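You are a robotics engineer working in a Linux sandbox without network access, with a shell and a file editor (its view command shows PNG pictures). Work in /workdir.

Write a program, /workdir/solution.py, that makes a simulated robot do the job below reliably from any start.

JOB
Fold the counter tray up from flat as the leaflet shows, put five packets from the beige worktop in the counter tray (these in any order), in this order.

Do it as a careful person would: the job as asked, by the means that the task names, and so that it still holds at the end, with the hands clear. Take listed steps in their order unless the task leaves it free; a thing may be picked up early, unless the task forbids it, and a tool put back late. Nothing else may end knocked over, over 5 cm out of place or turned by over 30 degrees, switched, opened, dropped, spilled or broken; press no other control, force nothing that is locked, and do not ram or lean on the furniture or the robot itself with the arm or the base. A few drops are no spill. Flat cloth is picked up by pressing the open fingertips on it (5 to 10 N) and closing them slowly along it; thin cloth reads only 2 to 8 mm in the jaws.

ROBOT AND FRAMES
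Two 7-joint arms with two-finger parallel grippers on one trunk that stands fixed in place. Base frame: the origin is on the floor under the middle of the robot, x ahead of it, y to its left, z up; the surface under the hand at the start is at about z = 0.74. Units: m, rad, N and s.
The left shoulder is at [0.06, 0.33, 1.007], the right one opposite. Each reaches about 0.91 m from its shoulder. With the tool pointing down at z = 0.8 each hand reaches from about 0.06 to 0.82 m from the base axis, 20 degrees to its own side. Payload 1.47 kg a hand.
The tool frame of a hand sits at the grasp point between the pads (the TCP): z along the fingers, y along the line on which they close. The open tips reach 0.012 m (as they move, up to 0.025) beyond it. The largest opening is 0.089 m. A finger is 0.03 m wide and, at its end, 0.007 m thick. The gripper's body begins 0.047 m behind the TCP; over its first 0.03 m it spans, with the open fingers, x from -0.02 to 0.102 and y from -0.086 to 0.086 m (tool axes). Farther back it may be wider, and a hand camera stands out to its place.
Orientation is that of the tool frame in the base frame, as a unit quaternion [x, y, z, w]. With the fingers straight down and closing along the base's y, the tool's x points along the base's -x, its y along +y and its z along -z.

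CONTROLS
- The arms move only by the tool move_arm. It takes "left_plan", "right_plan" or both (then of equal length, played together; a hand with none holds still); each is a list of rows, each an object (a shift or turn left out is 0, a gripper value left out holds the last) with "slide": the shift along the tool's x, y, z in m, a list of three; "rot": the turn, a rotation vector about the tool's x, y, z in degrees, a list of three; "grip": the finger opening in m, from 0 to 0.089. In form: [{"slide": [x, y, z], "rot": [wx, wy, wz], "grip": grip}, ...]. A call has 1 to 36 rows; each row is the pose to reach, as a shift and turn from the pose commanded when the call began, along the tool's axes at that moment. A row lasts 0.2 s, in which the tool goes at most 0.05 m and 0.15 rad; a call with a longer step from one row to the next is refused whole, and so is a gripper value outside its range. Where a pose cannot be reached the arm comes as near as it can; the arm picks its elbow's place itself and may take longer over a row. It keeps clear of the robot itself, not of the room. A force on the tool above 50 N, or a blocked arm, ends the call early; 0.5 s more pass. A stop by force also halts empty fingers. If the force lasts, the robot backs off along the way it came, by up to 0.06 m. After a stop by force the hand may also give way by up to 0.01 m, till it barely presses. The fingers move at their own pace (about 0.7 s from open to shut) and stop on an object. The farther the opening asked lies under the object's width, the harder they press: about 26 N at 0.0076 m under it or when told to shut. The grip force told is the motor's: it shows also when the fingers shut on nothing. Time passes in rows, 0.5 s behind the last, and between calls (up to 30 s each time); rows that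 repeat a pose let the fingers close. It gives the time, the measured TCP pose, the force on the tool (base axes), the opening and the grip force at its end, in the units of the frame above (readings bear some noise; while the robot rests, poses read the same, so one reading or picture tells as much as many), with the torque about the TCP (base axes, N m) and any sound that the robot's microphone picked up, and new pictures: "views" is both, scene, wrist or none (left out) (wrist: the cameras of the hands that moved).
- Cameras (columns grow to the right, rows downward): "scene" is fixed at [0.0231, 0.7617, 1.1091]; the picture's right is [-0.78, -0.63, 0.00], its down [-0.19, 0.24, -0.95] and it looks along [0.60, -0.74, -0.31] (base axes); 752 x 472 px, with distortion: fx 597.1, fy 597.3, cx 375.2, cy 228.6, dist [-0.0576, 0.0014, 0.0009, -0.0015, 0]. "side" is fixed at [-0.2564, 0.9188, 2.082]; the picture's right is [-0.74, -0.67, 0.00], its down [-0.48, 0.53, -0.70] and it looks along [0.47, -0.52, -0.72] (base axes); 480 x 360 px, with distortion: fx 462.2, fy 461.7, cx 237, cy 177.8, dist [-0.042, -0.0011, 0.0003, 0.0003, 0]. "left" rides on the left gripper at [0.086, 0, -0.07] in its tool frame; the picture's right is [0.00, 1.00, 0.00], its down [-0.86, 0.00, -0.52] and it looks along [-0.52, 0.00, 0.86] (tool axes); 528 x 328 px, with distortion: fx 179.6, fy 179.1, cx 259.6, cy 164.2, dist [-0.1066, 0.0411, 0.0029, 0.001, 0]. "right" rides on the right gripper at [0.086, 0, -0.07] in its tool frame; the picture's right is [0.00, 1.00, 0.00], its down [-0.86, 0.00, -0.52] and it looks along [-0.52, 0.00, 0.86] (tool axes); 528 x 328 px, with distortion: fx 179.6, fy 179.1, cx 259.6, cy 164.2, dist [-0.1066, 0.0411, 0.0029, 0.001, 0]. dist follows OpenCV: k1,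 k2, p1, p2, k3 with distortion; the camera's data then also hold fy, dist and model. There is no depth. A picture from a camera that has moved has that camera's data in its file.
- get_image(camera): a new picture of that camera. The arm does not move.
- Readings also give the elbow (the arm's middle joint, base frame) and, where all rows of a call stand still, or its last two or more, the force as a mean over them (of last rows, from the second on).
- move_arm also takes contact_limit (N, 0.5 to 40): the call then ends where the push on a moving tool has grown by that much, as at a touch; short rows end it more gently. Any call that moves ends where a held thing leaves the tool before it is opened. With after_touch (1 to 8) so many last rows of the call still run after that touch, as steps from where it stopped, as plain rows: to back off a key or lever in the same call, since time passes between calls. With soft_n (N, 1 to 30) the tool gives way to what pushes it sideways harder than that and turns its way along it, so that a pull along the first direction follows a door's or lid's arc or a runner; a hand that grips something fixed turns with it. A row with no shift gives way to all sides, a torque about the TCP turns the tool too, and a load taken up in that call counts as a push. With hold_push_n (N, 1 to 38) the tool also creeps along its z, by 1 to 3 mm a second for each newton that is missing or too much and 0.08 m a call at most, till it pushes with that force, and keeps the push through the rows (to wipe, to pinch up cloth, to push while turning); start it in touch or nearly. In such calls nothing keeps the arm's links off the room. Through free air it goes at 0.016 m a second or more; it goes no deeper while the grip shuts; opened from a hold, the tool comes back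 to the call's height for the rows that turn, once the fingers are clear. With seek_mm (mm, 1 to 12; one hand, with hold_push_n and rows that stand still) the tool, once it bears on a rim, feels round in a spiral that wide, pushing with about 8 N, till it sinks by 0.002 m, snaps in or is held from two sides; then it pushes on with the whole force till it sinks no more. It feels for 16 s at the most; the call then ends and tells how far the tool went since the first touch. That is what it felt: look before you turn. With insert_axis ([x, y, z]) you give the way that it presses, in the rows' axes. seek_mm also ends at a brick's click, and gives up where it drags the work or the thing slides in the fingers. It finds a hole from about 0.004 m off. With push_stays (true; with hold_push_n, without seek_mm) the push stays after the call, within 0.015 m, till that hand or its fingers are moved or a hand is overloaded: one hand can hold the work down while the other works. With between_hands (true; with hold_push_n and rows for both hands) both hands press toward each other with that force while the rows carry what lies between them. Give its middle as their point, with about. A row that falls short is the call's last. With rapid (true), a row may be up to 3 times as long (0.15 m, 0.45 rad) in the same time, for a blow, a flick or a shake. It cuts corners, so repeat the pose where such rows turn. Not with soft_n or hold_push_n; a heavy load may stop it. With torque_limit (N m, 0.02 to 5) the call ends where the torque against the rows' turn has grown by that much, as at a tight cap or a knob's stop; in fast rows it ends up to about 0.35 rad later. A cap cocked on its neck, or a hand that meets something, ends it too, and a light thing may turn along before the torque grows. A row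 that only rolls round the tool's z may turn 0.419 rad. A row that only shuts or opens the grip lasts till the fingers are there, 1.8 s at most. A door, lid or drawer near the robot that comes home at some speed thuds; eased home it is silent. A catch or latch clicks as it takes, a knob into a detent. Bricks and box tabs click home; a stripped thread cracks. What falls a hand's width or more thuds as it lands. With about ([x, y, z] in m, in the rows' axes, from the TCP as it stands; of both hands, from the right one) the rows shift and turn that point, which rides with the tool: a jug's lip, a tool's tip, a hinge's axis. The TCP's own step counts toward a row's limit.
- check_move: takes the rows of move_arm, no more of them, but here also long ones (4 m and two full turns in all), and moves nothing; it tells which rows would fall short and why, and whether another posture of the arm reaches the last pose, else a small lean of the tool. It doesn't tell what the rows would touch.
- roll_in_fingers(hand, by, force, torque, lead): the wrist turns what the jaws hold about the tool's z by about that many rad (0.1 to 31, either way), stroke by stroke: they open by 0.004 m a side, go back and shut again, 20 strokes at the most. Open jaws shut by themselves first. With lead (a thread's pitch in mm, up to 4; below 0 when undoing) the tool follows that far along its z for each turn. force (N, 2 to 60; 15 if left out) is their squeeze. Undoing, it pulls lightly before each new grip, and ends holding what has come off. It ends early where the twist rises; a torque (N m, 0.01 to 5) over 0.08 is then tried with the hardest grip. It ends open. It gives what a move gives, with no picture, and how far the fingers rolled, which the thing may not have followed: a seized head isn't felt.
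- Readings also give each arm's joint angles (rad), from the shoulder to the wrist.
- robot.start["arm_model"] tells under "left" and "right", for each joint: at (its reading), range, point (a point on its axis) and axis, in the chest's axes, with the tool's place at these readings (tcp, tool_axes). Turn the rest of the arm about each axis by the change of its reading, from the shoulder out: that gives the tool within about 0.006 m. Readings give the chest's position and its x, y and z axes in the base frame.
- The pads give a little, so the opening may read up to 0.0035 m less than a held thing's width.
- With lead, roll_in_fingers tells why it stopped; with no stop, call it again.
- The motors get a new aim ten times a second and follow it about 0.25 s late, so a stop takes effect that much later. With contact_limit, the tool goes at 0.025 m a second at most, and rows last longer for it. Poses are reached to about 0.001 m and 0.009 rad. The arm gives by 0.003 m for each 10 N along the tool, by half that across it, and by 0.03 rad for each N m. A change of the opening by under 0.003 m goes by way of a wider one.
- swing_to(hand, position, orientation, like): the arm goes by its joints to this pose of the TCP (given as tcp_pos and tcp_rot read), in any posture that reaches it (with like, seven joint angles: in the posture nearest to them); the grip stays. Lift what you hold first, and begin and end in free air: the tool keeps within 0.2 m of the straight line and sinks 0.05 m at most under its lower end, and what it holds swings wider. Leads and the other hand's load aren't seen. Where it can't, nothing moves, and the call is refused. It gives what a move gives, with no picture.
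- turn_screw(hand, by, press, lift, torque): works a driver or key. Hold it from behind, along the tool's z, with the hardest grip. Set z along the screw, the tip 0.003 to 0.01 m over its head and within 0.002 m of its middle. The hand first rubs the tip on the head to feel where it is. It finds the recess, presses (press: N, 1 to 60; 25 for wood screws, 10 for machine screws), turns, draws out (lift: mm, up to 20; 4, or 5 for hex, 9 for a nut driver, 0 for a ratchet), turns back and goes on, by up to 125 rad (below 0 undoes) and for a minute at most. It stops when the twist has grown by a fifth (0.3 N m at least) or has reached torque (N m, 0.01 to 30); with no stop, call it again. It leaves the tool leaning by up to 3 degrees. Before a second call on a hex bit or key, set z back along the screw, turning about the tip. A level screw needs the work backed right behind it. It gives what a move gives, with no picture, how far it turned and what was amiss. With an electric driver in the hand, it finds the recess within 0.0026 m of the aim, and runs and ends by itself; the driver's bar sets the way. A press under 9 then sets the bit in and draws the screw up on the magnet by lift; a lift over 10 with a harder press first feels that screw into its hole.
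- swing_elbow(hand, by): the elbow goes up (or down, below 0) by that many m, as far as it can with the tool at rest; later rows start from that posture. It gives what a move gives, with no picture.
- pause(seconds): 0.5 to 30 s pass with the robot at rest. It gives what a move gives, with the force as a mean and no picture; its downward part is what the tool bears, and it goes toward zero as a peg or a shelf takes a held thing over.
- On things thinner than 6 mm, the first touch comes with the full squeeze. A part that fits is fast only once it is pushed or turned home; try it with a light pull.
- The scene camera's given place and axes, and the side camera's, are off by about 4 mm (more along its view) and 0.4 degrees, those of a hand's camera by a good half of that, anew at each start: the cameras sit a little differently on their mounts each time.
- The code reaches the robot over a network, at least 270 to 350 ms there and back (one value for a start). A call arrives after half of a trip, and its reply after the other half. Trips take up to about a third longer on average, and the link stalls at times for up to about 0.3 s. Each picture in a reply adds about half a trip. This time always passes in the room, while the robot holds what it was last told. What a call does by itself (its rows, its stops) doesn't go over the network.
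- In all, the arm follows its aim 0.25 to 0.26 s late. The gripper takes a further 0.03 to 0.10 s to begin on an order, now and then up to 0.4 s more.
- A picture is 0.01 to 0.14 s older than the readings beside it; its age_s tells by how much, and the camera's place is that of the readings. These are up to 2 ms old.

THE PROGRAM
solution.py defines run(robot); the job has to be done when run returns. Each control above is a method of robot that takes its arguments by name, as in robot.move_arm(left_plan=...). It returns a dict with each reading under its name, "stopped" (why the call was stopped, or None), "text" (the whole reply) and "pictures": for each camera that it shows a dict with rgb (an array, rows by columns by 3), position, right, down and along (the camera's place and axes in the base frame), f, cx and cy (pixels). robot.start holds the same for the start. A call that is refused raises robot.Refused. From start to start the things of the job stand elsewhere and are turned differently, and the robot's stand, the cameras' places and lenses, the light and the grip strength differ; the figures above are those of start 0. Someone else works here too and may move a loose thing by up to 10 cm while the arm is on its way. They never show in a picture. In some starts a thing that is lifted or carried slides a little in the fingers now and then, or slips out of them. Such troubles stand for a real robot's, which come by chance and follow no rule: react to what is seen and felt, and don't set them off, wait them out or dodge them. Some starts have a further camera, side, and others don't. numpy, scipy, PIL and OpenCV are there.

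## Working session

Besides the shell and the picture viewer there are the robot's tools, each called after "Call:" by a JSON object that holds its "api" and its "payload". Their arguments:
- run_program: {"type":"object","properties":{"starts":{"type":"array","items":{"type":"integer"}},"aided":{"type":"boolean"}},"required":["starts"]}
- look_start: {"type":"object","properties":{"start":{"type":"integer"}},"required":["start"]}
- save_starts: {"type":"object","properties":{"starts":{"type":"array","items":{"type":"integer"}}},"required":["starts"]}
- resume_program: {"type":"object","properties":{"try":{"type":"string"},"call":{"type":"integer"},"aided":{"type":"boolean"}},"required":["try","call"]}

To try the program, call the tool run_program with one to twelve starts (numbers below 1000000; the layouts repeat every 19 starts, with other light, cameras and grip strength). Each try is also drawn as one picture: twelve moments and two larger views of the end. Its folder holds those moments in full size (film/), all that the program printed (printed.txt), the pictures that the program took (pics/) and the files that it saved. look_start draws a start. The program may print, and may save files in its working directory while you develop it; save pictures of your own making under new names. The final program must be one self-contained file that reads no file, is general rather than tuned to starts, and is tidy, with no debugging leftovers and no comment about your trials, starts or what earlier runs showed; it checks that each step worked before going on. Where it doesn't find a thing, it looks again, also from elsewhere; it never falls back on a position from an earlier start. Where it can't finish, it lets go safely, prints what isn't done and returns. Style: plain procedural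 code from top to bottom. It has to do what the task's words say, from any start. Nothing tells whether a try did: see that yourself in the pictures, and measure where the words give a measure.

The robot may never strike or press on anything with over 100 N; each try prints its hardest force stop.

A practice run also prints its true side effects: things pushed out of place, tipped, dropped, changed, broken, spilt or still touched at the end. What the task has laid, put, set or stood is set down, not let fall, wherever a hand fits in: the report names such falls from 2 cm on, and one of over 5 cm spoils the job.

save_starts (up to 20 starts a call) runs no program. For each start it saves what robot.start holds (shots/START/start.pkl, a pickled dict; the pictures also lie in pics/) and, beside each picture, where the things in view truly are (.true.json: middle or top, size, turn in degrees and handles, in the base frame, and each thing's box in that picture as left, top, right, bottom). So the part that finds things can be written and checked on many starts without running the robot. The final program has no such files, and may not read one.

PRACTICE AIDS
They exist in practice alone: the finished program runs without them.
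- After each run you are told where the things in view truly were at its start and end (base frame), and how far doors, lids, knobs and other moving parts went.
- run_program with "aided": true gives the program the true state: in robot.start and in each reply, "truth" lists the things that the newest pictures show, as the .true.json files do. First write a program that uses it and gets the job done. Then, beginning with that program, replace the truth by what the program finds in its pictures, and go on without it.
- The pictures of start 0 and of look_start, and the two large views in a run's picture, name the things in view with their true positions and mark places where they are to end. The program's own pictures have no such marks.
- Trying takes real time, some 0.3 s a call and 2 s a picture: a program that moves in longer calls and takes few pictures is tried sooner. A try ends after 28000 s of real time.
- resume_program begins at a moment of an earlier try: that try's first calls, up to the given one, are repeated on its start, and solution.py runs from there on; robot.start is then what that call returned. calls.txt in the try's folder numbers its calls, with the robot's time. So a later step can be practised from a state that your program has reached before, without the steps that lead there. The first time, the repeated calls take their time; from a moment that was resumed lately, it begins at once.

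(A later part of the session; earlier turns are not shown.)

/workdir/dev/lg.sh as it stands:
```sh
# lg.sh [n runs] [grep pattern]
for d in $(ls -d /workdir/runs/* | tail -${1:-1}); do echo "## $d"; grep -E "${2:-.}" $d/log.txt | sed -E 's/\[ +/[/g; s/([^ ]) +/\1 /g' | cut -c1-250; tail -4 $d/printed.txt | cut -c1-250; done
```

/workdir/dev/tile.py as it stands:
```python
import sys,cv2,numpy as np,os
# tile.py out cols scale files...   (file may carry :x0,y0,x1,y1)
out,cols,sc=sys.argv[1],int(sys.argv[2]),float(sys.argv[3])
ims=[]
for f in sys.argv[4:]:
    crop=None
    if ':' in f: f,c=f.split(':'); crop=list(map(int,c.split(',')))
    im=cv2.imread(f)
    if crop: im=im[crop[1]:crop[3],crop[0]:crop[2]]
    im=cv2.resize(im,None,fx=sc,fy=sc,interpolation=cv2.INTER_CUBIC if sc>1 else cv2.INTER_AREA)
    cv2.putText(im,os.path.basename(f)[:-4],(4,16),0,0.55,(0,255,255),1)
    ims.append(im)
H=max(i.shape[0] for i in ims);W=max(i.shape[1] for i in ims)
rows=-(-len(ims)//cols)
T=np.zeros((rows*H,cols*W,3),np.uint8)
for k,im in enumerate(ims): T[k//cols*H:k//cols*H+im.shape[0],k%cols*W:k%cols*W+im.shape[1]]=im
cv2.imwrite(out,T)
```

Call:
{"api": "resume_program", "payload": {"try": "052_start2", "call": 198, "aided": true}}

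```text
start 2: the program ran to its end; ended at 513 s after 22 calls; force stops 0; side effects: counter tray is still touched; picture: runs/058_start2/film.png
truly, at the start (base frame, m): counter tray middle [0.56, -0.008, 0.741], turned 95.0 degrees; packet middle [0.716, 0.296, 0.76], turned -57.0 degrees; counter tray inside top [0.556, -0.009, 0.743], turned 95.0 degrees; packet middle [0.473, -0.378, 0.76], turned -61.0 degrees; packet middle [0.702, -0.295, 0.76], turned -93.0 degrees; packet middle [0.569, 0.354, 0.76], turned -82.0 degrees; packet middle [0.458, 0.342, 0.76], turned -96.0 degrees; counter tray left back ear middle [0.474, -0.2, 0.741], turned to 0.0 degrees (shut 90.0, open 0.0); counter tray right back ear middle [0.444, 0.167, 0.741], turned to 0.0 degrees (shut 90.0, open 0.0); counter tray right outer wall middle [0.546, 0.171, 0.741], turned to 0.0 degrees (shut 90.0, open 0.0); counter tray right wall top middle [0.543, 0.201, 0.741], turned to 0.0 degrees (shut 90.0, open 0.0); counter tray right inner wall middle [0.541, 0.23, 0.741], turned to 0.0 degrees (shut 90.0, open 0.0); counter tray left outer wall middle [0.575, -0.188, 0.741], turned to 0.0 degrees (shut 90.0, open 0.0); counter tray back wall middle [0.458, -0.017, 0.741], turned to 0.0 degrees (shut 90.0, open 0.0); counter tray left wall top middle [0.578, -0.217, 0.741], turned to 0.0 degrees (shut 90.0, open 0.0); counter tray left inner wall middle [0.58, -0.247, 0.741], turned to 0.0 degrees (shut 90.0, open 0.0)
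truly, at the end (base frame, m): counter tray middle [0.505, 0.01, 0.741], turned 99.0 degrees; packet middle [0.43, 0.387, 0.76], turned -95.0 degrees; counter tray inside top [0.501, 0.009, 0.743], turned 99.0 degrees; packet middle [0.473, -0.378, 0.76], turned -61.0 degrees; packet middle [0.702, -0.295, 0.76], turned -93.0 degrees; packet middle [0.569, 0.354, 0.76], turned -82.0 degrees; packet middle [0.716, 0.296, 0.76], turned -57.0 degrees; counter tray right inner wall middle [0.482, 0.155, 0.768], turned to 89.8 degrees (shut 90.0, open 0.0); counter tray right outer wall middle [0.481, 0.162, 0.768], turned to 89.5 degrees (shut 90.0, open 0.0); counter tray right wall top middle [0.481, 0.158, 0.795], turned to 89.4 degrees (shut 90.0, open 0.0); counter tray left wall top middle [0.529, -0.138, 0.796], turned to 69.6 degrees (shut 90.0, open 0.0); counter tray right back ear middle [0.439, 0.151, 0.768], turned to 89.6 degrees (shut 90.0, open 0.0); counter tray right front ear middle [0.524, 0.165, 0.769], turned to 89.6 degrees (shut 90.0, open 0.0); counter tray left inner wall middle [0.529, -0.134, 0.771], turned to 108.4 degrees (shut 90.0, open 0.0); counter tray left outer wall middle [0.53, -0.141, 0.768], turned to 89.8 degrees (shut 90.0, open 0.0); counter tray left front ear middle [0.572, -0.131, 0.769], turned to 89.6 degrees (shut 90.0, open 0.0)
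truly, parts that move: counter tray left back ear turns from 90 (shut) to 0 (open) degrees: 0 at the start, -27.9 to 154.6 on the way, 89.7 at the end; counter tray right back ear turns from 90 (shut) to 0 (open) degrees: 0 at the start, -27.9 to 150.1 on the way, 89.6 at the end; counter tray right outer wall turns from 90 (shut) to 0 (open) degrees: 0 at the start, -0.1 to 91.5 on the way, 89.5 at the end; counter tray right wall top turns from 90 (shut) to 0 (open) degrees: 0 at the start, 0 to 96.6 on the way, 89.4 at the end; counter tray right inner wall turns from 90 (shut) to 0 (open) degrees: 0 at the start, 0 to 108.6 on the way, 89.8 at the end; counter tray left outer wall turns from 90 (shut) to 0 (open) degrees: 0 at the start, -0.1 to 90.5 on the way, 89.8 at the end; counter tray back wall turns from 90 (shut) to 0 (open) degrees: 0 at the start, 0 to 146.1 on the way, 86 at the end; counter tray left wall top turns from 90 (shut) to 0 (open) degrees: 0 at the start, 0 to 98 on the way, 69.6 at the end
```

```bash
cd /workdir; sh dev/lg.sh 1 | cut -c1-150; d=$(ls -d runs/* | tail -1); python3 dev/tile.py tmp/a.png 2 2.5 $(ls $d/pics/*scene.png | tail -11 | sed -n '2p;6p;10p;11p' | sed 's/$/:250,140,500,340/')
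```

```text
## /workdir/runs/058_start2
       ear-1-1=89.7 inner-1=108.9 outer-1=89.8 top-1=69.5 0 tip [-146.8 -0.2 63.6]
   183 run:7 l e f[1 1 25] g0.1/22 | r e[-0.2 0.1 0.3] f[0 0 0] g0.0/22 
       ear-1-1=89.7 ear1-1=89.7 inner-1=108.9 outer-1=89.8 top-1=69.5 0 tip [-147.2 0.1 59.3]
   185 run:7 l e f[1 0 25] g0.1/22 | r e[0. 0.9 1.1] f[0 -1 1] g0.0/22 
       ear-1-1=89.7 ear1-1=89.7 inner-1=108.8 outer-1=89.8 top-1=69.6 0 tip [-146.9 1. 58.1]
   187 run:7 l e f[1 0 23] g0.1/22 | r e[0. 0.9 2.9] f[0 0 3] g0.0/22 
       ear-1-1=89.7 ear1-1=89.7 inner-1=108.7 outer-1=89.8 top-1=69.6 0 tip [-146.9 1. 57.9]
   189 run:7 l e f[0 1 25] g0.1/22 | r e[0. 0.9 4.7] f[0 -1 9] g0.0/22 
       ear-1-1=89.7 ear1-1=89.6 inner-1=108.6 outer-1=89.8 top-1=69.7 0 tip [-146.9 1.1 57.7]
   191 run:7 l e f[2 1 24] g0.1/22 | r e[0. 1. 6.6] f[0 -6 14] g0.0/22 
       ear-1-1=89.7 ear1-1=89.6 inner-1=108.5 outer-1=89.8 top-1=69.7 0 tip [-146.9 1.1 57.6]
   193 run:7 l e f[1 1 24] g0.1/22 | r e[-0. 1.2 9.2] f[0 -5 18] g0.0/22 
       ear-1-1=89.7 ear1-1=89.6 inner-1=108.4 outer-1=89.8 top-1=69.7 0 tip [-146.9 1.3 57.2]
   195 run:7 l e f[0 1 23] g0.1/22 | r e[-0. 1.3 12.1] f[1 -9 25] g0.0/22 
       ear-1-1=89.7 ear1-1=89.6 inner-1=108.3 outer-1=89.8 top-1=69.8 0 tip [-146.9 1.4 57.1]
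   197 run:7 l e f[1 1 26] g0.1/22 | r e[-0. 1.4 15. ] f[0 -12 32] g0.0/22 
       ear-1-1=89.7 ear1-1=89.6 inner-1=108.3 outer-1=89.8 top-1=69.9 0 tip [-146.9 1.5 57. ]
   199 run:7 l e f[1 0 25] g0.1/22 | r e[-0.2 1.7 18. ] f[0 -15 37] g0.0/22 
       ear-1-1=89.7 ear1-1=89.6 inner-1=108.2 outer-1=89.7 top-1=69.9 0 tip [-147. 1.8 57. ]
   201 run:8 l e f[1 1 24] g0.1/22 | r e[-0.8 1.1 0.2] f[0 0 0] g0.0/22 
       ear-1-1=89.7 ear1-1=89.6 inner-1=108.4 outer-1=89.8 top-1=69.6 0 tip [-147.7 1.2 96.2]
```

View /workdir/tmp/a.png

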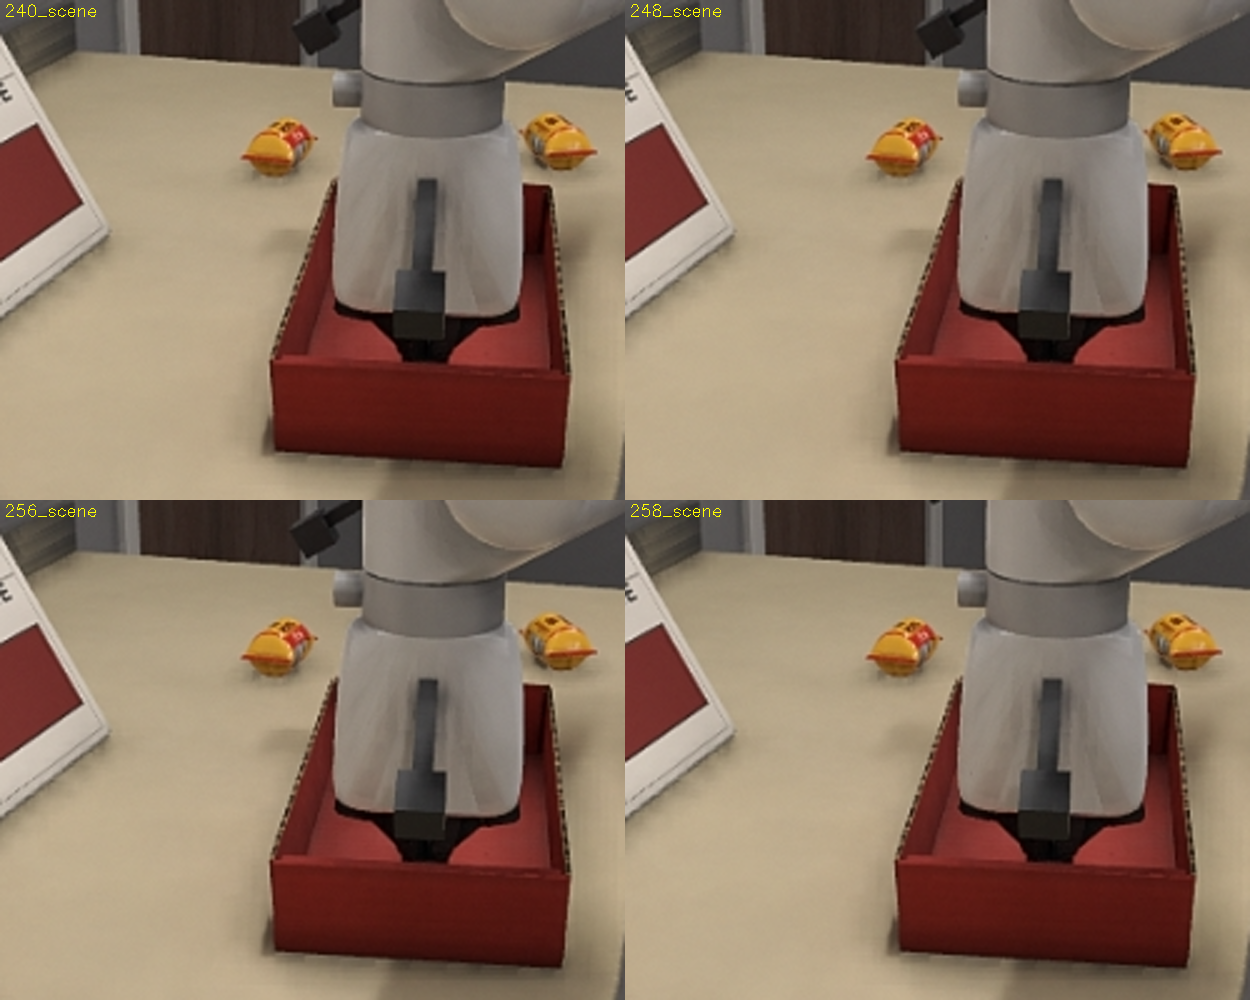

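```bash
cd /workdir; wc -l src/*.py dev/*.py; cat src/1_head.py src/2_vision.py
```

```text
   125 src/1_head.py
   227 src/2_vision.py
   190 src/3_motion.py
    95 src/4_survey.py
   187 src/5_fold.py
   162 src/6_packets.py
    10 src/7_main.py
    26 dev/e0.py
    30 dev/e1.py
    41 dev/e10.py
    69 dev/e11.py
    43 dev/e12.py
    59 dev/e13.py
    30 dev/e14.py
    46 dev/e15.py
    41 dev/e16.py
    16 dev/e17.py
    57 dev/e18.py
    41 dev/e2.py
    42 dev/e3.py
    28 dev/e4.py
    20 dev/e5.py
    30 dev/e6.py
    33 dev/e7.py
    32 dev/e8.py
    64 dev/e9.py
    26 dev/fitk.py
    87 dev/hooks.py
    26 dev/kin.py
   175 dev/lib.py
    18 dev/showfit.py
     8 dev/t1.py
     6 dev/t2.py
    37 dev/t3.py
    23 dev/t4.py
    13 dev/t5.py
    17 dev/tile.py
    26 dev/topview.py
  2206 total
"""Fold the counter tray up from flat and put the five packets in it.

A place is (x, y, yaw) on the worktop. The tray's u runs along its length to the robot's left,
its v across it, away from the robot. A pose is (position, rotation matrix, finger opening).
"""
import re

import cv2
import numpy as np
from scipy import ndimage
from scipy.spatial.transform import Rotation

HANDS = ("left", "right")
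SIDE = {"left": 1, "right": -1}
OTHER = {"left": "right", "right": "left"}
UP = np.array([0.0, 0.0, 1.0])

# The arms: the left shoulder, the wrist's distance behind the TCP and its reach (m), each joint's give
# (rad for each N m), the stiffness along the tool (N/m) and the TCP's height over the worktop on its travels (m).
SHOULDER, WRIST, REACH = np.array([0.06, 0.33, 1.007]), 0.247, 0.705
JOINT_GIVE = np.array([0.75, 1.75, 1.3, 0.75, 4.4, 4.4, 7.0]) / 1000
STIFFNESS, PAD_GIVE = 7000, 0.00013
CRUISE = 0.125

# The tray's blank (m), measured from its middle and from crease to crease.
CARD = 0.003
HALF_LENGTH, HALF_WIDTH = 0.153, 0.0765
WALL, EAR_HINGE, EAR = 0.0525, 0.150, 0.070
OUTER, TOP, INNER = 0.0532, 0.007, 0.0496
FLAP_EDGE = HALF_LENGTH + OUTER + TOP + INNER
PACKET_COUNT = 5
PACKET_LENGTH, PACKET_WIDTH, PACKET_HEIGHT = 0.076, 0.044, 0.040
PACKET_BOX = ((PACKET_LENGTH / 2, PACKET_WIDTH / 2),)

state = {}


class Failed(Exception):
    """A step did not work, even when it was tried again."""


# ---------------------------------------------------------------- geometry

def unit(v):
    return np.asarray(v, float) / np.linalg.norm(v)


def turn(axis, degrees):
    return Rotation.from_rotvec(unit(axis) * np.radians(degrees)).as_matrix()


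def heading_2d(degrees):
    return np.array([np.cos(np.radians(degrees)), np.sin(np.radians(degrees))])


def axes(place):
    """The middle of a place on the worktop, and its u and v."""
    c, s = np.cos(place[2]), np.sin(place[2])
    return np.array([place[0], place[1], state["table"]]), np.array([-s, c, 0.0]), np.array([c, s, 0.0])


def in_base(places, points):
    """Points given as (u, v, height) at a place, or at each of many places, in the base frame."""
    x, y, yaw = np.moveaxis(np.asarray(places)[..., None], -2, 0)
    u, v, height = np.asarray(points, float).T
    c, s = np.cos(yaw), np.sin(yaw)
    return np.stack(np.broadcast_arrays(x - s * u + c * v, y + c * u + s * v, state["table"] + height), axis=-1)


def clearance(place, points, boxes):
    """How far points lie outside boxes that are given as half sizes (u, v) round a place; below 0 inside."""
    c, u, v = axes(place)
    along, across = np.abs((points - c) @ u), np.abs((points - c) @ v)
    return np.min([np.maximum(along - a, across - b) for a, b in boxes], axis=0)


def place_grid(middle, reach, step):
    lines = [m + np.arange(-round(r / s), round(r / s) + 1) * s for m, r, s in zip(middle, reach, step)]
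    return np.stack(np.meshgrid(*lines, indexing="ij"), axis=-1).reshape(-1, 3)


def flap_line(outer, top, inner):
    """The creases and the edge of an end flap as (u, height), with its creases at these angles."""
    steps = [[HALF_LENGTH, CARD / 2], OUTER * heading_2d(outer), TOP * heading_2d(outer + top),
             INNER * heading_2d(outer + top + inner)]
    return np.cumsum(steps, axis=0)


def wall_points(side, angle, points):
    """Points (u, up the wall, off its inner face) of the long wall on that side of v, as (u, v, height)."""
    c, s = heading_2d(angle)
    u, up, off = np.asarray(points, float).T
    return np.column_stack([u, side * (HALF_WIDTH + up * c - off * s), CARD / 2 + up * s + off * c])


def ear_points(side, end, wall, angle, points):
    """Points (from the ear's crease, up the wall) of an ear, as (u, v, height)."""
    c, s = heading_2d(angle)
    return wall_points(side, wall, [(end * (EAR_HINGE + r * c), up, r * s) for r, up in points])


def tray_panels(folds):
    """The tray's panels as lists of corners (u, v, height)."""
    panels = [np.array([(a * HALF_LENGTH, b * HALF_WIDTH, CARD / 2) for a, b in ((1, 1), (1, -1), (-1, -1), (-1, 1))])]
    ear = [(0, 0.003), (EAR - 0.005, 0.004), (EAR, 0.010), (EAR, 0.032), (0.046, 0.0475), (0, 0.0495)]
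    for side in (1, -1):
        wall = folds["wall", side]
        panels.append(wall_points(side, wall, [(EAR_HINGE, 0, 0), (EAR_HINGE, WALL, 0), (-EAR_HINGE, WALL, 0), (-EAR_HINGE, 0, 0)]))
        panels += [ear_points(side, end, wall, folds["ear", side, end], ear) for end in (1, -1)]
    for end in (1, -1):
        line = flap_line(folds["outer", end], folds["top", end], folds["inner", end])
        for i, (near, far) in enumerate(((HALF_WIDTH, HALF_WIDTH), (0.072, 0.072), (0.072, 0.070))):
            corners = ((i, near), (i + 1, far), (i + 1, -far), (i, -near))
            panels.append(np.array([(end * line[k, 0], v, line[k, 1]) for k, v in corners]))
    return panels


def packet_hull():
    """Points (u, v, height) on a packet that lies along u: a round body with a flat seal at each end."""
    ring = [heading_2d(a) for a in range(0, 360, 30)]
    ring = [np.sign(d) * np.abs(d) ** 0.75 for d in ring]
    body = [(end * 0.021, d[0] * PACKET_WIDTH / 2, (1 + d[1]) * PACKET_HEIGHT / 2) for end in (1, -1) for d in ring]
    seals = [(end * PACKET_LENGTH / 2, side * PACKET_WIDTH / 2, PACKET_HEIGHT / 2) for end in (1, -1) for side in (1, -1)]
    return np.array(body + seals)


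# ---------------------------------------------------------------- seeing

def camera_of(view, mount=None):
    """The place and axes of a picture's camera, with the error of its mount taken out."""
    mount = state["mount"][view["name"]] if mount is None else mount
    return view["position"] + mount[:3] @ view["axes"], Rotation.from_rotvec(mount[3:]).as_matrix() @ view["axes"]


def project(view, points, mount=None):
    position, camera_axes = camera_of(view, mount)
    p = (np.asarray(points) - position) @ camera_axes.T
    return p[..., :2] / np.maximum(p[..., 2:], 0.005) * view["focus"] + view["centre"]


def sample(image, pixels):
    """Values of an image at these pixels; 0 outside it."""
    flat = np.clip(pixels, -10, 2000).astype(np.float32).reshape(-1, pixels.shape[-2], 2)
    parts = [cv2.remap(image, flat[i:i + 30000], None, cv2.INTER_LINEAR) for i in range(0, len(flat), 30000)]
    return np.concatenate(parts).reshape(pixels.shape[:-1])


def worktop_grid(step, x=(0.2, 1.0), y=(-0.75, 0.75)):
    X, Y = np.meshgrid(np.arange(x[0], x[1], step), np.arange(y[0], y[1], step), indexing="ij")
    return np.stack([X, Y, np.full_like(X, state["table"])], axis=-1)


def make_view(name, picture):
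    """A picture without its distortion, and how much each pixel is bare worktop, coloured or yellow."""
    focus = np.array([picture["f"], picture.get("fy", picture["f"])])
    centre = np.array([picture["cx"], picture["cy"]])
    K = np.array([[focus[0], 0, centre[0]], [0, focus[1], centre[1]], [0, 0, 1]])
    rgb = cv2.undistort(np.ascontiguousarray(picture["rgb"]), K, np.array(picture.get("dist", np.zeros(5)), float))
    rgb = cv2.GaussianBlur(rgb.astype(np.float32), (0, 0), 0.6)
    if name in HANDS:
        rgb[int(centre[1] + 0.62 * focus[1]):] = 0
    view = dict(name=name, focus=focus, centre=centre, position=np.array(picture["position"], float),
                axes=np.array([picture["right"], picture["down"], picture["along"]], float), bright=rgb[..., 1])
    logs = np.log(rgb + 4)
    a, b = logs[..., 0] - logs[..., 1], logs[..., 1] - logs[..., 2]
    if name not in state["beige"]:
        pixels = project(view, worktop_grid(0.01, (0.42, 0.75), (-0.45, 0.45)))
        A, B, G = (sample(m, pixels) for m in (a, b, rgb[..., 1]))
        pale = (G > 70) & (np.abs(A - 0.1) < 0.15) & (np.abs(B - 0.22) < 0.17)
        if pale.sum() > 100:
            state["beige"][name] = np.median(A[pale]), np.median(B[pale])
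    a0, b0 = state["beige"].get(name, (0.1, 0.2))
    a, b, lit = a - a0, b - b0, rgb[..., 0] > 35
    view["redness"], view["red"] = a, rgb[..., 0]
    view["colour"] = (np.clip(np.maximum(a / 0.78, b / 1.25), 0, 1) * lit).astype(np.float32)
    view["yellow"] = (np.clip(np.maximum(b / 0.9, (a - 0.95) / 0.3 * (b > 0.05)), 0, 1) * lit).astype(np.float32)
    view["table"] = ((np.abs(a - 0.03) < 0.13) & (b > -0.085) & (b < 0.25) & (rgb[..., 1] > 45)).astype(np.float32)
    return view


def outlines(view, parts):
    """For each convex part, its points and the order of those that bound it in the picture."""
    eye = camera_of(view)[0]
    found = []
    for points in parts:
        if len(points) < 10:
            normal = unit(np.cross(points[1] - points[0], points[2] - points[1]))
            shift = normal * np.sign(normal @ (eye - points[0])) * CARD / 2
        else:
            shift = np.zeros(3)
        pixels = np.clip(project(view, points + shift), -5000, 5000)
        found.append((shift, pixels, cv2.convexHull(pixels.astype(np.float32), returnPoints=False).ravel()))
    return found


def silhouette(view, parts):
    mask = np.zeros(view["table"].shape, np.uint8)
    for _, pixels, order in outlines(view, parts):
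        cv2.fillConvexPoly(mask, np.round(pixels[order] * 8).astype(np.int32), 1, shift=3)
    return mask.astype(np.float32)


def edge_matches(view, parts, reach, hidden):
    """Points on the silhouette of the parts, each with the nearest place where colour meets bare worktop."""
    rows, first = [], 0
    for points, (shift, pixels, order) in zip(parts, outlines(view, parts)):
        for i, j in zip(order, np.roll(order, -1)):
            along = pixels[j] - pixels[i]
            count = int(min(np.linalg.norm(along) / 3, 100))
            if count:
                normal = unit([along[1], -along[0]])
                rows += [(first + i, first + j, (k + 0.5) / count, *normal, *shift) for k in range(count)]
        first += len(points)
    rows = np.array(rows).reshape(-1, 8)
    ends, share, normal, shift = rows[:, :2].astype(int), rows[:, 2:3], rows[:, 3:5], rows[:, 5:]
    points = np.vstack(parts)
    at = project(view, points[ends[:, 0]] * (1 - share) + points[ends[:, 1]] * share + shift)
    if not len(at):
        return None
    offsets = np.arange(-reach, reach + 0.1, 0.5)
    line = at[:, None] + normal[:, None] * offsets[:, None]
    colour = sample(view["colour"], line)
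    edge = (colour[:, :-1] >= 0.36) & (colour[:, 1:] < 0.36)
    edge &= sample(view["table"], line + 3 * normal[:, None])[:, :-1] > 0.5
    edge &= sample(view["colour"], line - 2 * normal[:, None])[:, :-1] > 0.5
    k = np.argmin(np.where(edge, np.abs(offsets[:-1]), 99), axis=1)
    n = np.arange(len(k))
    offset = offsets[k] + 0.5 * (colour[n, k] - 0.36) / np.maximum(colour[n, k] - colour[n, k + 1], 1e-3)
    outside = (at + 2.5 * normal)[None]
    seen = (sample(silhouette(view, parts), outside)[0] < 0.3) & (sample(hidden, outside)[0] < 0.3)
    keep = seen & edge.any(axis=1)
    clear = seen & (sample(np.maximum(view["table"], view["colour"]), outside)[0] > 0.5)
    return dict(ends=ends[keep], share=share[keep], normal=normal[keep], shift=shift[keep],
                goal=(at + normal * offset[:, None])[keep], clear=clear.sum())


def fit_outline(views, shape, guess, spread, others=(), reaches=(8, 5, 3, 3), mounts=False):
    """Refine the numbers of a shape, and on request the cameras' mounts, till its outline lies on the pictures' edges.

    Gives the numbers, their standard errors and the share of the outline in plain sight that lies on an edge.
    """
    names = sorted({view["name"] for view in views}) if mounts else []
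    size = len(guess)
    prior = np.concatenate([guess] + [np.zeros(6) for _ in names])
    spread = np.concatenate([spread] + [[0.0025] * 3 + [0.004] * 3 for _ in names])
    values = np.concatenate([guess] + [state["mount"][name] for name in names])
    hidden = [cv2.dilate(silhouette(view, others), np.ones((5, 5))) for view in views]
    for reach in reaches:
        matches = [(view, edge_matches(view, shape(values[:size]), reach, mask)) for view, mask in zip(views, hidden)]
        matches = [(view, m) for view, m in matches if m is not None]
        if sum(len(m["goal"]) for _, m in matches) < 8:
            return values[:size], spread[:size], 0.0

        def misfit(x):
            points = np.vstack(shape(x[:size]))
            errors = []
            for view, m in matches:
                mount = x[size + 6 * names.index(view["name"]):][:6] if mounts else None
                p = points[m["ends"][:, 0]] * (1 - m["share"]) + points[m["ends"][:, 1]] * m["share"] + m["shift"]
                errors.append(((project(view, p, mount) - m["goal"]) * m["normal"]).sum(axis=1))
            return np.concatenate(errors)

        error = misfit(values)
        slope = np.column_stack([(misfit(values + 1e-3 * d) - error) / 1e-3 for d in np.diag(spread)])
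        step = np.zeros(len(values))
        for _ in range(5):
            weight = 0.25 / (1 + ((error + slope @ step) / (reach / 4)) ** 2)
            normal = slope.T @ (slope * weight[:, None]) + np.eye(len(values))
            step = -np.linalg.solve(normal, slope.T @ (weight * error) + (values - prior) / spread)
        values = values + step * spread
        for i, name in enumerate(names):
            state["mount"][name] = values[size + 6 * i:size + 6 * i + 6]
    share = (np.abs(error + slope @ step) < 1.5).sum() / max(sum(m["clear"] for _, m in matches), 1)
    return values[:size], (np.sqrt(np.diag(np.linalg.inv(normal))) * spread)[:size], share


def score_places(views, maps, places, inside, around):
    """How well each place shows colour at the points inside and bare worktop at the points around."""
    points = np.vstack([inside, around])
    signs = np.r_[np.full(len(inside), 1 / len(inside)), np.full(len(around), -1 / len(around))]
    scores = np.zeros(len(places))
    for i in range(0, len(places), 4000):
        world = in_base(places[i:i + 4000], points)
        for view, image in zip(views, maps):
            scores[i:i + 4000] += sample(image, project(view, world)) @ signs
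    return scores / len(views)


def tray_parts(place, folds):
    return [in_base(place, panel) for panel in tray_panels(folds)]


def packet_parts(places):
    return [in_base(place, packet_hull()) for place in places]


def search_tray(views, middle, reach):
    """The best place for the tray, as it is folded now, within that reach of a middle."""
    panels = tray_panels(state["folds"])
    inside = np.vstack([0.85 * p + 0.15 * p.mean(axis=0) for p in panels] + [0.5 * panels[0]])
    plan = np.zeros((80, 140), np.uint8)
    for panel in panels:
        cv2.fillConvexPoly(plan, np.round(panel[:, :2] / 0.005 + (70, 40)).astype(np.int32), 1)
    rim = cv2.findContours(cv2.dilate(plan, np.ones((9, 9))), cv2.RETR_EXTERNAL, cv2.CHAIN_APPROX_NONE)[0][0][::6, 0]
    around = np.column_stack([(rim - (70, 40)) * 0.005, np.zeros(len(rim))])
    maps = [cv2.GaussianBlur(view["colour"] * (1 - view["yellow"]) - view["table"], (0, 0), 2) for view in views]
    for step in ((0.02, 0.02, 0.1), (0.005, 0.005, 0.025)):
        places = place_grid(middle, reach, step)
        middle, reach = places[np.argmax(score_places(views, maps, places, inside, around))], step
    return middle


def fit_tray(views, place, free=(), mounts=False):
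    """The tray's place and the angles of the creases named in free; None if the pictures don't bear them out."""
    def shape(x):
        return tray_parts(x[:3], {**state["folds"], **dict(zip(free, x[3:]))})

    guess = np.r_[place, [state["folds"][name] for name in free]]
    spread = np.r_[0.02, 0.02, 0.1, [15.0] * len(free)]
    x, error, share = fit_outline(views, shape, guess, spread, packet_parts(state["packets"]), (12, 8, 5, 3, 3), mounts)
    if share < 0.6 or max(error[:2]) > 0.003 or error[2] > 0.012:
        return None
    return x[:3], dict(zip(free, x[3:]))


def find_packets(views, middle, reach, most):
    """Places of the packets on the worktop within that reach of a middle, the plainest first."""
    tray = tray_parts(state["tray"], state["folds"])
    maps = []
    for view in views:
        masked = cv2.dilate(silhouette(view, tray), np.ones((3, 3)))
        maps.append(cv2.GaussianBlur((np.maximum(view["yellow"], 0.5 * view["colour"]) - view["table"]) * (1 - masked), (0, 0), 1))
    inside = np.array([(u, v, 0.02) for u in (-0.03, -0.015, 0, 0.015, 0.03) for v in (-0.015, 0, 0.015)] + [(0, 0, 0.035)])
    around = np.array([(u, v, 0.02) for u in (-0.03, 0, 0.03) for v in (-0.032, 0.032)] + [(u, v, 0.02) for u in (-0.048, 0.048) for v in (-0.012, 0.012)])
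    spots = place_grid((*middle, 0), (*reach, 0), (0.008, 0.008, 1))
    pixels = [project(view, np.column_stack([spots[:, :2], np.full(len(spots), state["table"] + 0.02)])[:, None]) for view in views]
    yellow = [sample(cv2.GaussianBlur(view["yellow"], (0, 0), 3) * (image > 0), p)[:, 0] for view, image, p in zip(views, maps, pixels)]
    spots = spots[np.max(yellow, axis=0) > 0.15]
    places = (spots[:, None] + np.arange(-6, 6)[:, None] * (0, 0, np.pi / 12)).reshape(-1, 3)
    scores = np.array([score_places([view], [image], places, inside, around) for view, image in zip(views, maps)])
    scores = scores.max(axis=0) + np.minimum(scores.min(axis=0), 0) + 0.3 * scores.mean(axis=0) if len(places) else scores[0]
    found = []
    while len(found) < most and len(places) and scores.max() > 1.0:
        found.append(places[np.argmax(scores)])
        _, u, v = axes(found[-1])
        offset = places[:, :2] - found[-1][:2]
        scores[(offset @ u[:2] / 0.062) ** 2 + (offset @ v[:2] / 0.038) ** 2 < 1] = 0
    for i, place in enumerate(found):
        others = tray + packet_parts(found[:i] + found[i + 1:])
        found[i] = fit_outline(views, lambda x: packet_parts([x]), place, (0.01, 0.01, 0.3), others, (5, 4, 3))[0]
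    return found
```

```bash
cd /workdir; cat src/3_motion.py src/4_survey.py
```

```text
# ---------------------------------------------------------------- moving

def measured(hand):
    reply = state["reply"]
    rotation = Rotation.from_quat(reply[hand + "_tcp_rot"]).as_matrix()
    return np.array(reply[hand + "_tcp_pos"]), rotation, reply[hand + "_finger_gap"]


def force_on(hand):
    return np.array(state["reply"][hand + "_contact_force"])


def tip_length(opening):
    """How far the fingertips reach beyond the TCP."""
    return np.sqrt(0.0549 ** 2 - (opening / 2 - 0.0093) ** 2) - 0.0297


def pointing_down(camera):
    """The tool with its fingers straight down and its camera on that side."""
    x = unit([camera[0], camera[1], 0])
    return np.column_stack([x, np.cross(-UP, x), -UP])


def leaning(way, degrees):
    """The turn that tips the wrist that way."""
    return turn(np.cross(UP, way), degrees)


def tips_at(point, rotation, opening=0.0):
    """The pose with that point midway between the fingertips."""
    return point - rotation[:, 2] * tip_length(opening), rotation, opening


def pad_at(point, rotation, opening, way):
    """The pose in which the pad of the finger that is farther that way ends at the point."""
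    return tips_at(point - rotation[:, 1] * np.sign(rotation[:, 1] @ way) * opening / 2, rotation, opening)


def raised(pose, height):
    return pose[0] + UP * height, pose[1], pose[2]


def opened(pose, opening):
    return pose[0], pose[1], opening


def stretch(hand, pose):
    """How far the wrist is from the shoulder."""
    return np.linalg.norm(pose[0] - WRIST * pose[1][:, 2] - SHOULDER * (1, SIDE[hand], 1), axis=-1)


def jacobian(hand):
    model = state["robot"].start["arm_model"][hand]
    rotation, shift, points, joint_axes = np.eye(3), np.zeros(3), [], []
    for point, axis, at, now in zip(model["point"], model["axis"], model["at"], state["reply"][hand + "_joint angles"]):
        points.append(rotation @ point + shift)
        joint_axes.append(unit(rotation @ axis))
        joint = Rotation.from_rotvec(joint_axes[-1] * (now - at)).as_matrix()
        rotation, shift = joint @ rotation, joint @ (shift - points[-1]) + points[-1]
    return np.vstack([np.cross(joint_axes, rotation @ model["tcp"] + shift - points).T, np.transpose(joint_axes)])


def braced(hand, pose, force, at=None, torque=np.zeros(3)):
    """The pose to ask for so that the yielding arm stands at pose while the force acts on it at that point."""
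    J = jacobian(hand)
    torque = torque if at is None else np.cross(at - pose[0], force)
    give = J @ (JOINT_GIVE * (J.T @ np.r_[force, torque]))
    return pose[0] - give[:3], Rotation.from_rotvec(-give[3:]).as_matrix() @ pose[1], pose[2]


def angle_between(a, b):
    return Rotation.from_matrix(a[1].T @ b[1]).magnitude()


def between(a, b, share):
    rotation = Rotation.from_rotvec(Rotation.from_matrix(a[1].T @ b[1]).as_rotvec() * share).as_matrix()
    return a[0] + share * (b[0] - a[0]), a[1] @ rotation, a[2] + share * (b[2] - a[2])


def short_rows(goals, step):
    """The way from the hands' aims through the goals, cut into rows that the arms accept."""
    rows = []
    for a, b in zip([state["aim"]] + goals, goals):
        count = max(max(np.linalg.norm(b[hand][0] - a[hand][0]) / step, angle_between(a[hand], b[hand]) / 0.14) for hand in b)
        count = max(int(np.ceil(count - 1e-6)), 1)
        rows += [{hand: between(a[hand], b[hand], (i + 1) / count) for hand in b} for i in range(count)]
    return rows


def plan_for(hand, rows):
    position, rotation, opening = state["aim"][hand]
    plan = []
    for goal in (row[hand] for row in rows):
        plan.append({"slide": (rotation.T @ (goal[0] - position)).tolist(),
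                     "rot": Rotation.from_matrix(rotation.T @ goal[1]).as_rotvec(degrees=True).tolist()})
        if abs(goal[2] - opening) > 1e-6:
            plan[-1]["grip"] = opening = float(np.clip(goal[2], 0, 0.089))
    return plan


def take_reply(reply):
    state["reply"] = reply
    state["clicks"] += str(reply.get("heard")).count("click")


def move(ways, step=0.04, **options):
    """Take each hand through its list of poses, both in step. False if a touch or the loss of a load broke in."""
    count = max(len(way) for way in ways.values())
    rows = [{hand: way[min(i, len(way) - 1)] for hand, way in ways.items()} for i in range(count)]
    kept = True
    while rows:
        rows = short_rows(rows, step)
        done = min(len(rows), 36)
        plans = {hand + "_plan": plan_for(hand, rows[:done]) for hand in ways}
        take_reply(state["robot"].move_arm(views="none", **plans, **options))
        stopped = state["reply"]["stopped"]
        if stopped:
            done = int((re.findall(r"row (\d+)", stopped) + [done])[0])
        misses = []
        for hand in ways:
            asked = rows[done - 1][hand]
            felt = braced(hand, measured(hand), force_on(hand), torque=state["reply"][hand + "_torque"])
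            misses.append(max(np.linalg.norm(felt[0] - asked[0]), angle_between(felt, asked) / 10))
            astray = misses[-1] > 0.003 and np.linalg.norm(force_on(hand)) < 2.5
            state["aim"][hand] = opened(felt, asked[2]) if stopped or astray or "hold_push_n" in options else asked
        if stopped and "as much as was asked" in stopped:
            return False
        if stopped and "left the tool" not in stopped:
            raise Failed(stopped)
        if done == len(rows) and max(misses) > 0.01 and "out of reach" in state["reply"]["text"]:
            raise Failed("a pose was out of reach")
        kept = kept and not stopped
        rows = rows[done:] or (rows[-1:] if stopped else [])
    return kept


def wait(seconds):
    for _ in range(int(np.ceil(seconds / 30))):
        take_reply(state["robot"].pause(seconds=min(seconds, 30)))


def heading_of(hand, rotation):
    """Where the camera stands: 0 is away from the robot, 90 toward the other hand. The wrist turns from -140 to 220."""
    return (140 - SIDE[hand] * np.degrees(np.arctan2(rotation[1, 0], rotation[0, 0]))) % 360 - 140


def wound_heading(hand):
    """The hand's heading now, with the whole turns that its last joint tells of."""
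    heading = heading_of(hand, measured(hand)[1])
    return heading - 360 * round((heading + np.degrees(state["reply"][hand + "_joint angles"][6])) / 360)


def travel(goals, height=CRUISE):
    """Take the hands up, over everything on the worktop and down to their goals."""
    ways = {}
    for hand, goal in goals.items():
        now = opened(measured(hand), state["aim"][hand][2])
        a, b = (raised(pose, max(state["table"] + height - pose[0][2], 0)) for pose in (now, goal))
        if np.linalg.norm((goal[0] - now[0])[:2]) < 0.02 and angle_between(now, goal) < 0.2:
            a = b = now
        spin = SIDE[hand] * (wound_heading(hand) - heading_of(hand, goal[1]))
        rest = Rotation.from_matrix(goal[1] @ (turn(UP, spin) @ now[1]).T).as_rotvec()
        shares = np.linspace(0, 1, 4) if a is not now or abs(spin) > 90 else []
        ways[hand] = [(a[0] + t * (b[0] - a[0]), Rotation.from_rotvec(rest * t).as_matrix() @ turn(UP, spin * t) @ now[1],
                       now[2] + t * (goal[2] - now[2])) for t in shares] + [goal]
    kept = move(ways)
    if any(np.linalg.norm(state["aim"][hand][0] - goal[0]) > 1e-6 for hand, goal in goals.items()):
        kept = move({hand: [goal] for hand, goal in goals.items()}) and kept
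    return kept


def lower(goals):
    """Take the hands down slowly to goals where they should meet nothing."""
    if not move({hand: [goal] for hand, goal in goals.items()}, 0.01, contact_limit=6):
        raise Failed("something was in the hand's way")


def feel_down(poses):
    """Lower the hands to poses in which they should just touch. Gives how much higher each one does."""
    heights, found = dict.fromkeys(poses, 0.003), {}
    while len(found) < len(poses):
        move({hand: [raised(pose, found.get(hand, heights[hand]))] for hand, pose in poses.items()}, 0.01)
        for hand in set(poses) - set(found):
            if force_on(hand)[2] > 2.5:
                found[hand] = heights[hand] + force_on(hand)[2] / STIFFNESS
            elif heights[hand] < -0.008:
                raise Failed("the fingers felt nothing under them")
            heights[hand] -= 0.0015
    return found

# ---------------------------------------------------------------- finding the things

MAP_STEP = 0.005
WORKTOP = (0.58, 0), (0.34, 0.68)
# Boxes round the tray's middle as half sizes (u, v): what the flat blank covers, and what the folding hands need.
BLANK = (FLAP_EDGE + 0.004, HALF_WIDTH), (EAR_HINGE + EAR, HALF_WIDTH + WALL)
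FLANKS = ((0.305, 0.02),)
WORKSPACE = (0.325, 0.028), (0.275, 0.085), (0.24, 0.155), (0.05, 0.2)


def look(hands=HANDS):
    return [make_view(hand, state["robot"].get_image(camera=hand)["pictures"][hand]) for hand in hands]


def look_around(cameras):
    """Pictures of the worktop from over both its halves, with the cameras turned to these headings."""
    x, y = np.clip(state["tray"][0] - 0.03, 0.42, 0.52), np.clip(state["tray"][1], -0.1, 0.1)
    views = []
    for camera in cameras:
        travel({hand: (np.array([x, y + side * 0.23, state["table"] + 0.2]), pointing_down(heading_2d(-side * camera)), PAD_OPENING)
                for hand, side in SIDE.items()})
        views += look()
    return views


def map_worktop(views):
    """Note how far each spot of the worktop is from its edge, and from what stands at its back."""
    grid = worktop_grid(MAP_STEP)
    bare = np.max([sample(view["table"], project(view, grid)) for view in views], axis=0) > 0.5
    labels = ndimage.label(ndimage.binary_opening(bare, iterations=2))[0]
    covered = clearance(state["tray"], grid, BLANK) < 0.01
    bare = np.isin(labels, labels[ndimage.binary_dilation(covered, iterations=2)]) & (labels > 0)
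    top = np.zeros(bare.shape, np.uint8)
    cv2.fillConvexPoly(top, cv2.convexHull(np.argwhere(bare)[:, ::-1].astype(np.int32)), 1)
    for packet in state["packets"]:
        covered |= clearance(packet, grid, PACKET_BOX) < 0.025
    free = ndimage.binary_fill_holes(ndimage.binary_closing(bare | covered)) & (top > 0)
    state["to_edge"] = ndimage.distance_transform_edt(top) * MAP_STEP
    state["to_back"] = ndimage.distance_transform_edt(free | (grid[..., 0] < state["tray"][0] + 0.05)) * MAP_STEP


def room(name, points):
    cells = (points[..., :2] - worktop_grid(MAP_STEP)[0, 0, :2]) / MAP_STEP
    return ndimage.map_coordinates(state[name], np.moveaxis(cells, -1, 0), order=1)


def survey():
    """Find the flat tray, the errors of the cameras' mounts, the packets and the free worktop."""
    first = [make_view(hand, state["robot"].start["pictures"][hand]) for hand in HANDS]
    state["tray"] = search_tray(first, (0.58, 0, 0), (0.2, 0.3, 1.5))
    views = look_around((150, 75, 0, -90))
    state["tray"] = search_tray(views, state["tray"], (0.14, 0.14, 0.5))
    state["packets"] = find_packets(views, *WORKTOP, PACKET_COUNT)
    found = fit_tray(views, state["tray"], mounts=True)
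    if not found:
        raise Failed("the flat tray was not found")
    state["tray"] = found[0]
    state["packets"] = find_packets(views, *WORKTOP, PACKET_COUNT)
    map_worktop(views)


def lookout(hand, height=0.17, along=0.17):
    """A pose over the hand's end of the tray from which its camera sees all of it."""
    c, u, _ = axes(state["tray"])
    return c + u * SIDE[hand] * along + UP * height, pointing_down(u * SIDE[hand]), SQUEEZE if holding(hand) else PAD_OPENING


def look_inside():
    """Pictures of the tray's floor from right above."""
    c, u, v = axes(state["tray"])
    travel({hand: (c + u * side * 0.125 - v * 0.04 + UP * 0.14, pointing_down(v), PAD_OPENING) for hand, side in SIDE.items()})
    return look()


def locate_tray(free=()):
    """Find the tray anew, with the angles of its raised walls and of the creases named in free."""
    free = list(free) + [("wall", side) for side in (1, -1) if state["folds"]["wall", side] > 5]
    for height in (0.17, 0.22, 0.27):
        travel({hand: lookout(hand, height) for hand in HANDS})
        views = look()
        found = fit_tray(views, state["tray"], free) or fit_tray(views, search_tray(views, state["tray"], (0.14, 0.14, 0.6)), free)
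        if found:
            state["tray"] = found[0]
            state["folds"].update(found[1])
            return views
    raise Failed("the tray was not found")


def confirm_tray(hands):
    """Look once more just before a touch, and follow a small shift of the tray."""
    found = fit_tray(look(hands), state["tray"])
    if not found or np.abs((found[0] - state["tray"]) * (1, 1, 0.15)).max() > 0.015:
        raise Failed("the tray was not where it had been seen")
    state["tray"] = found[0]
```

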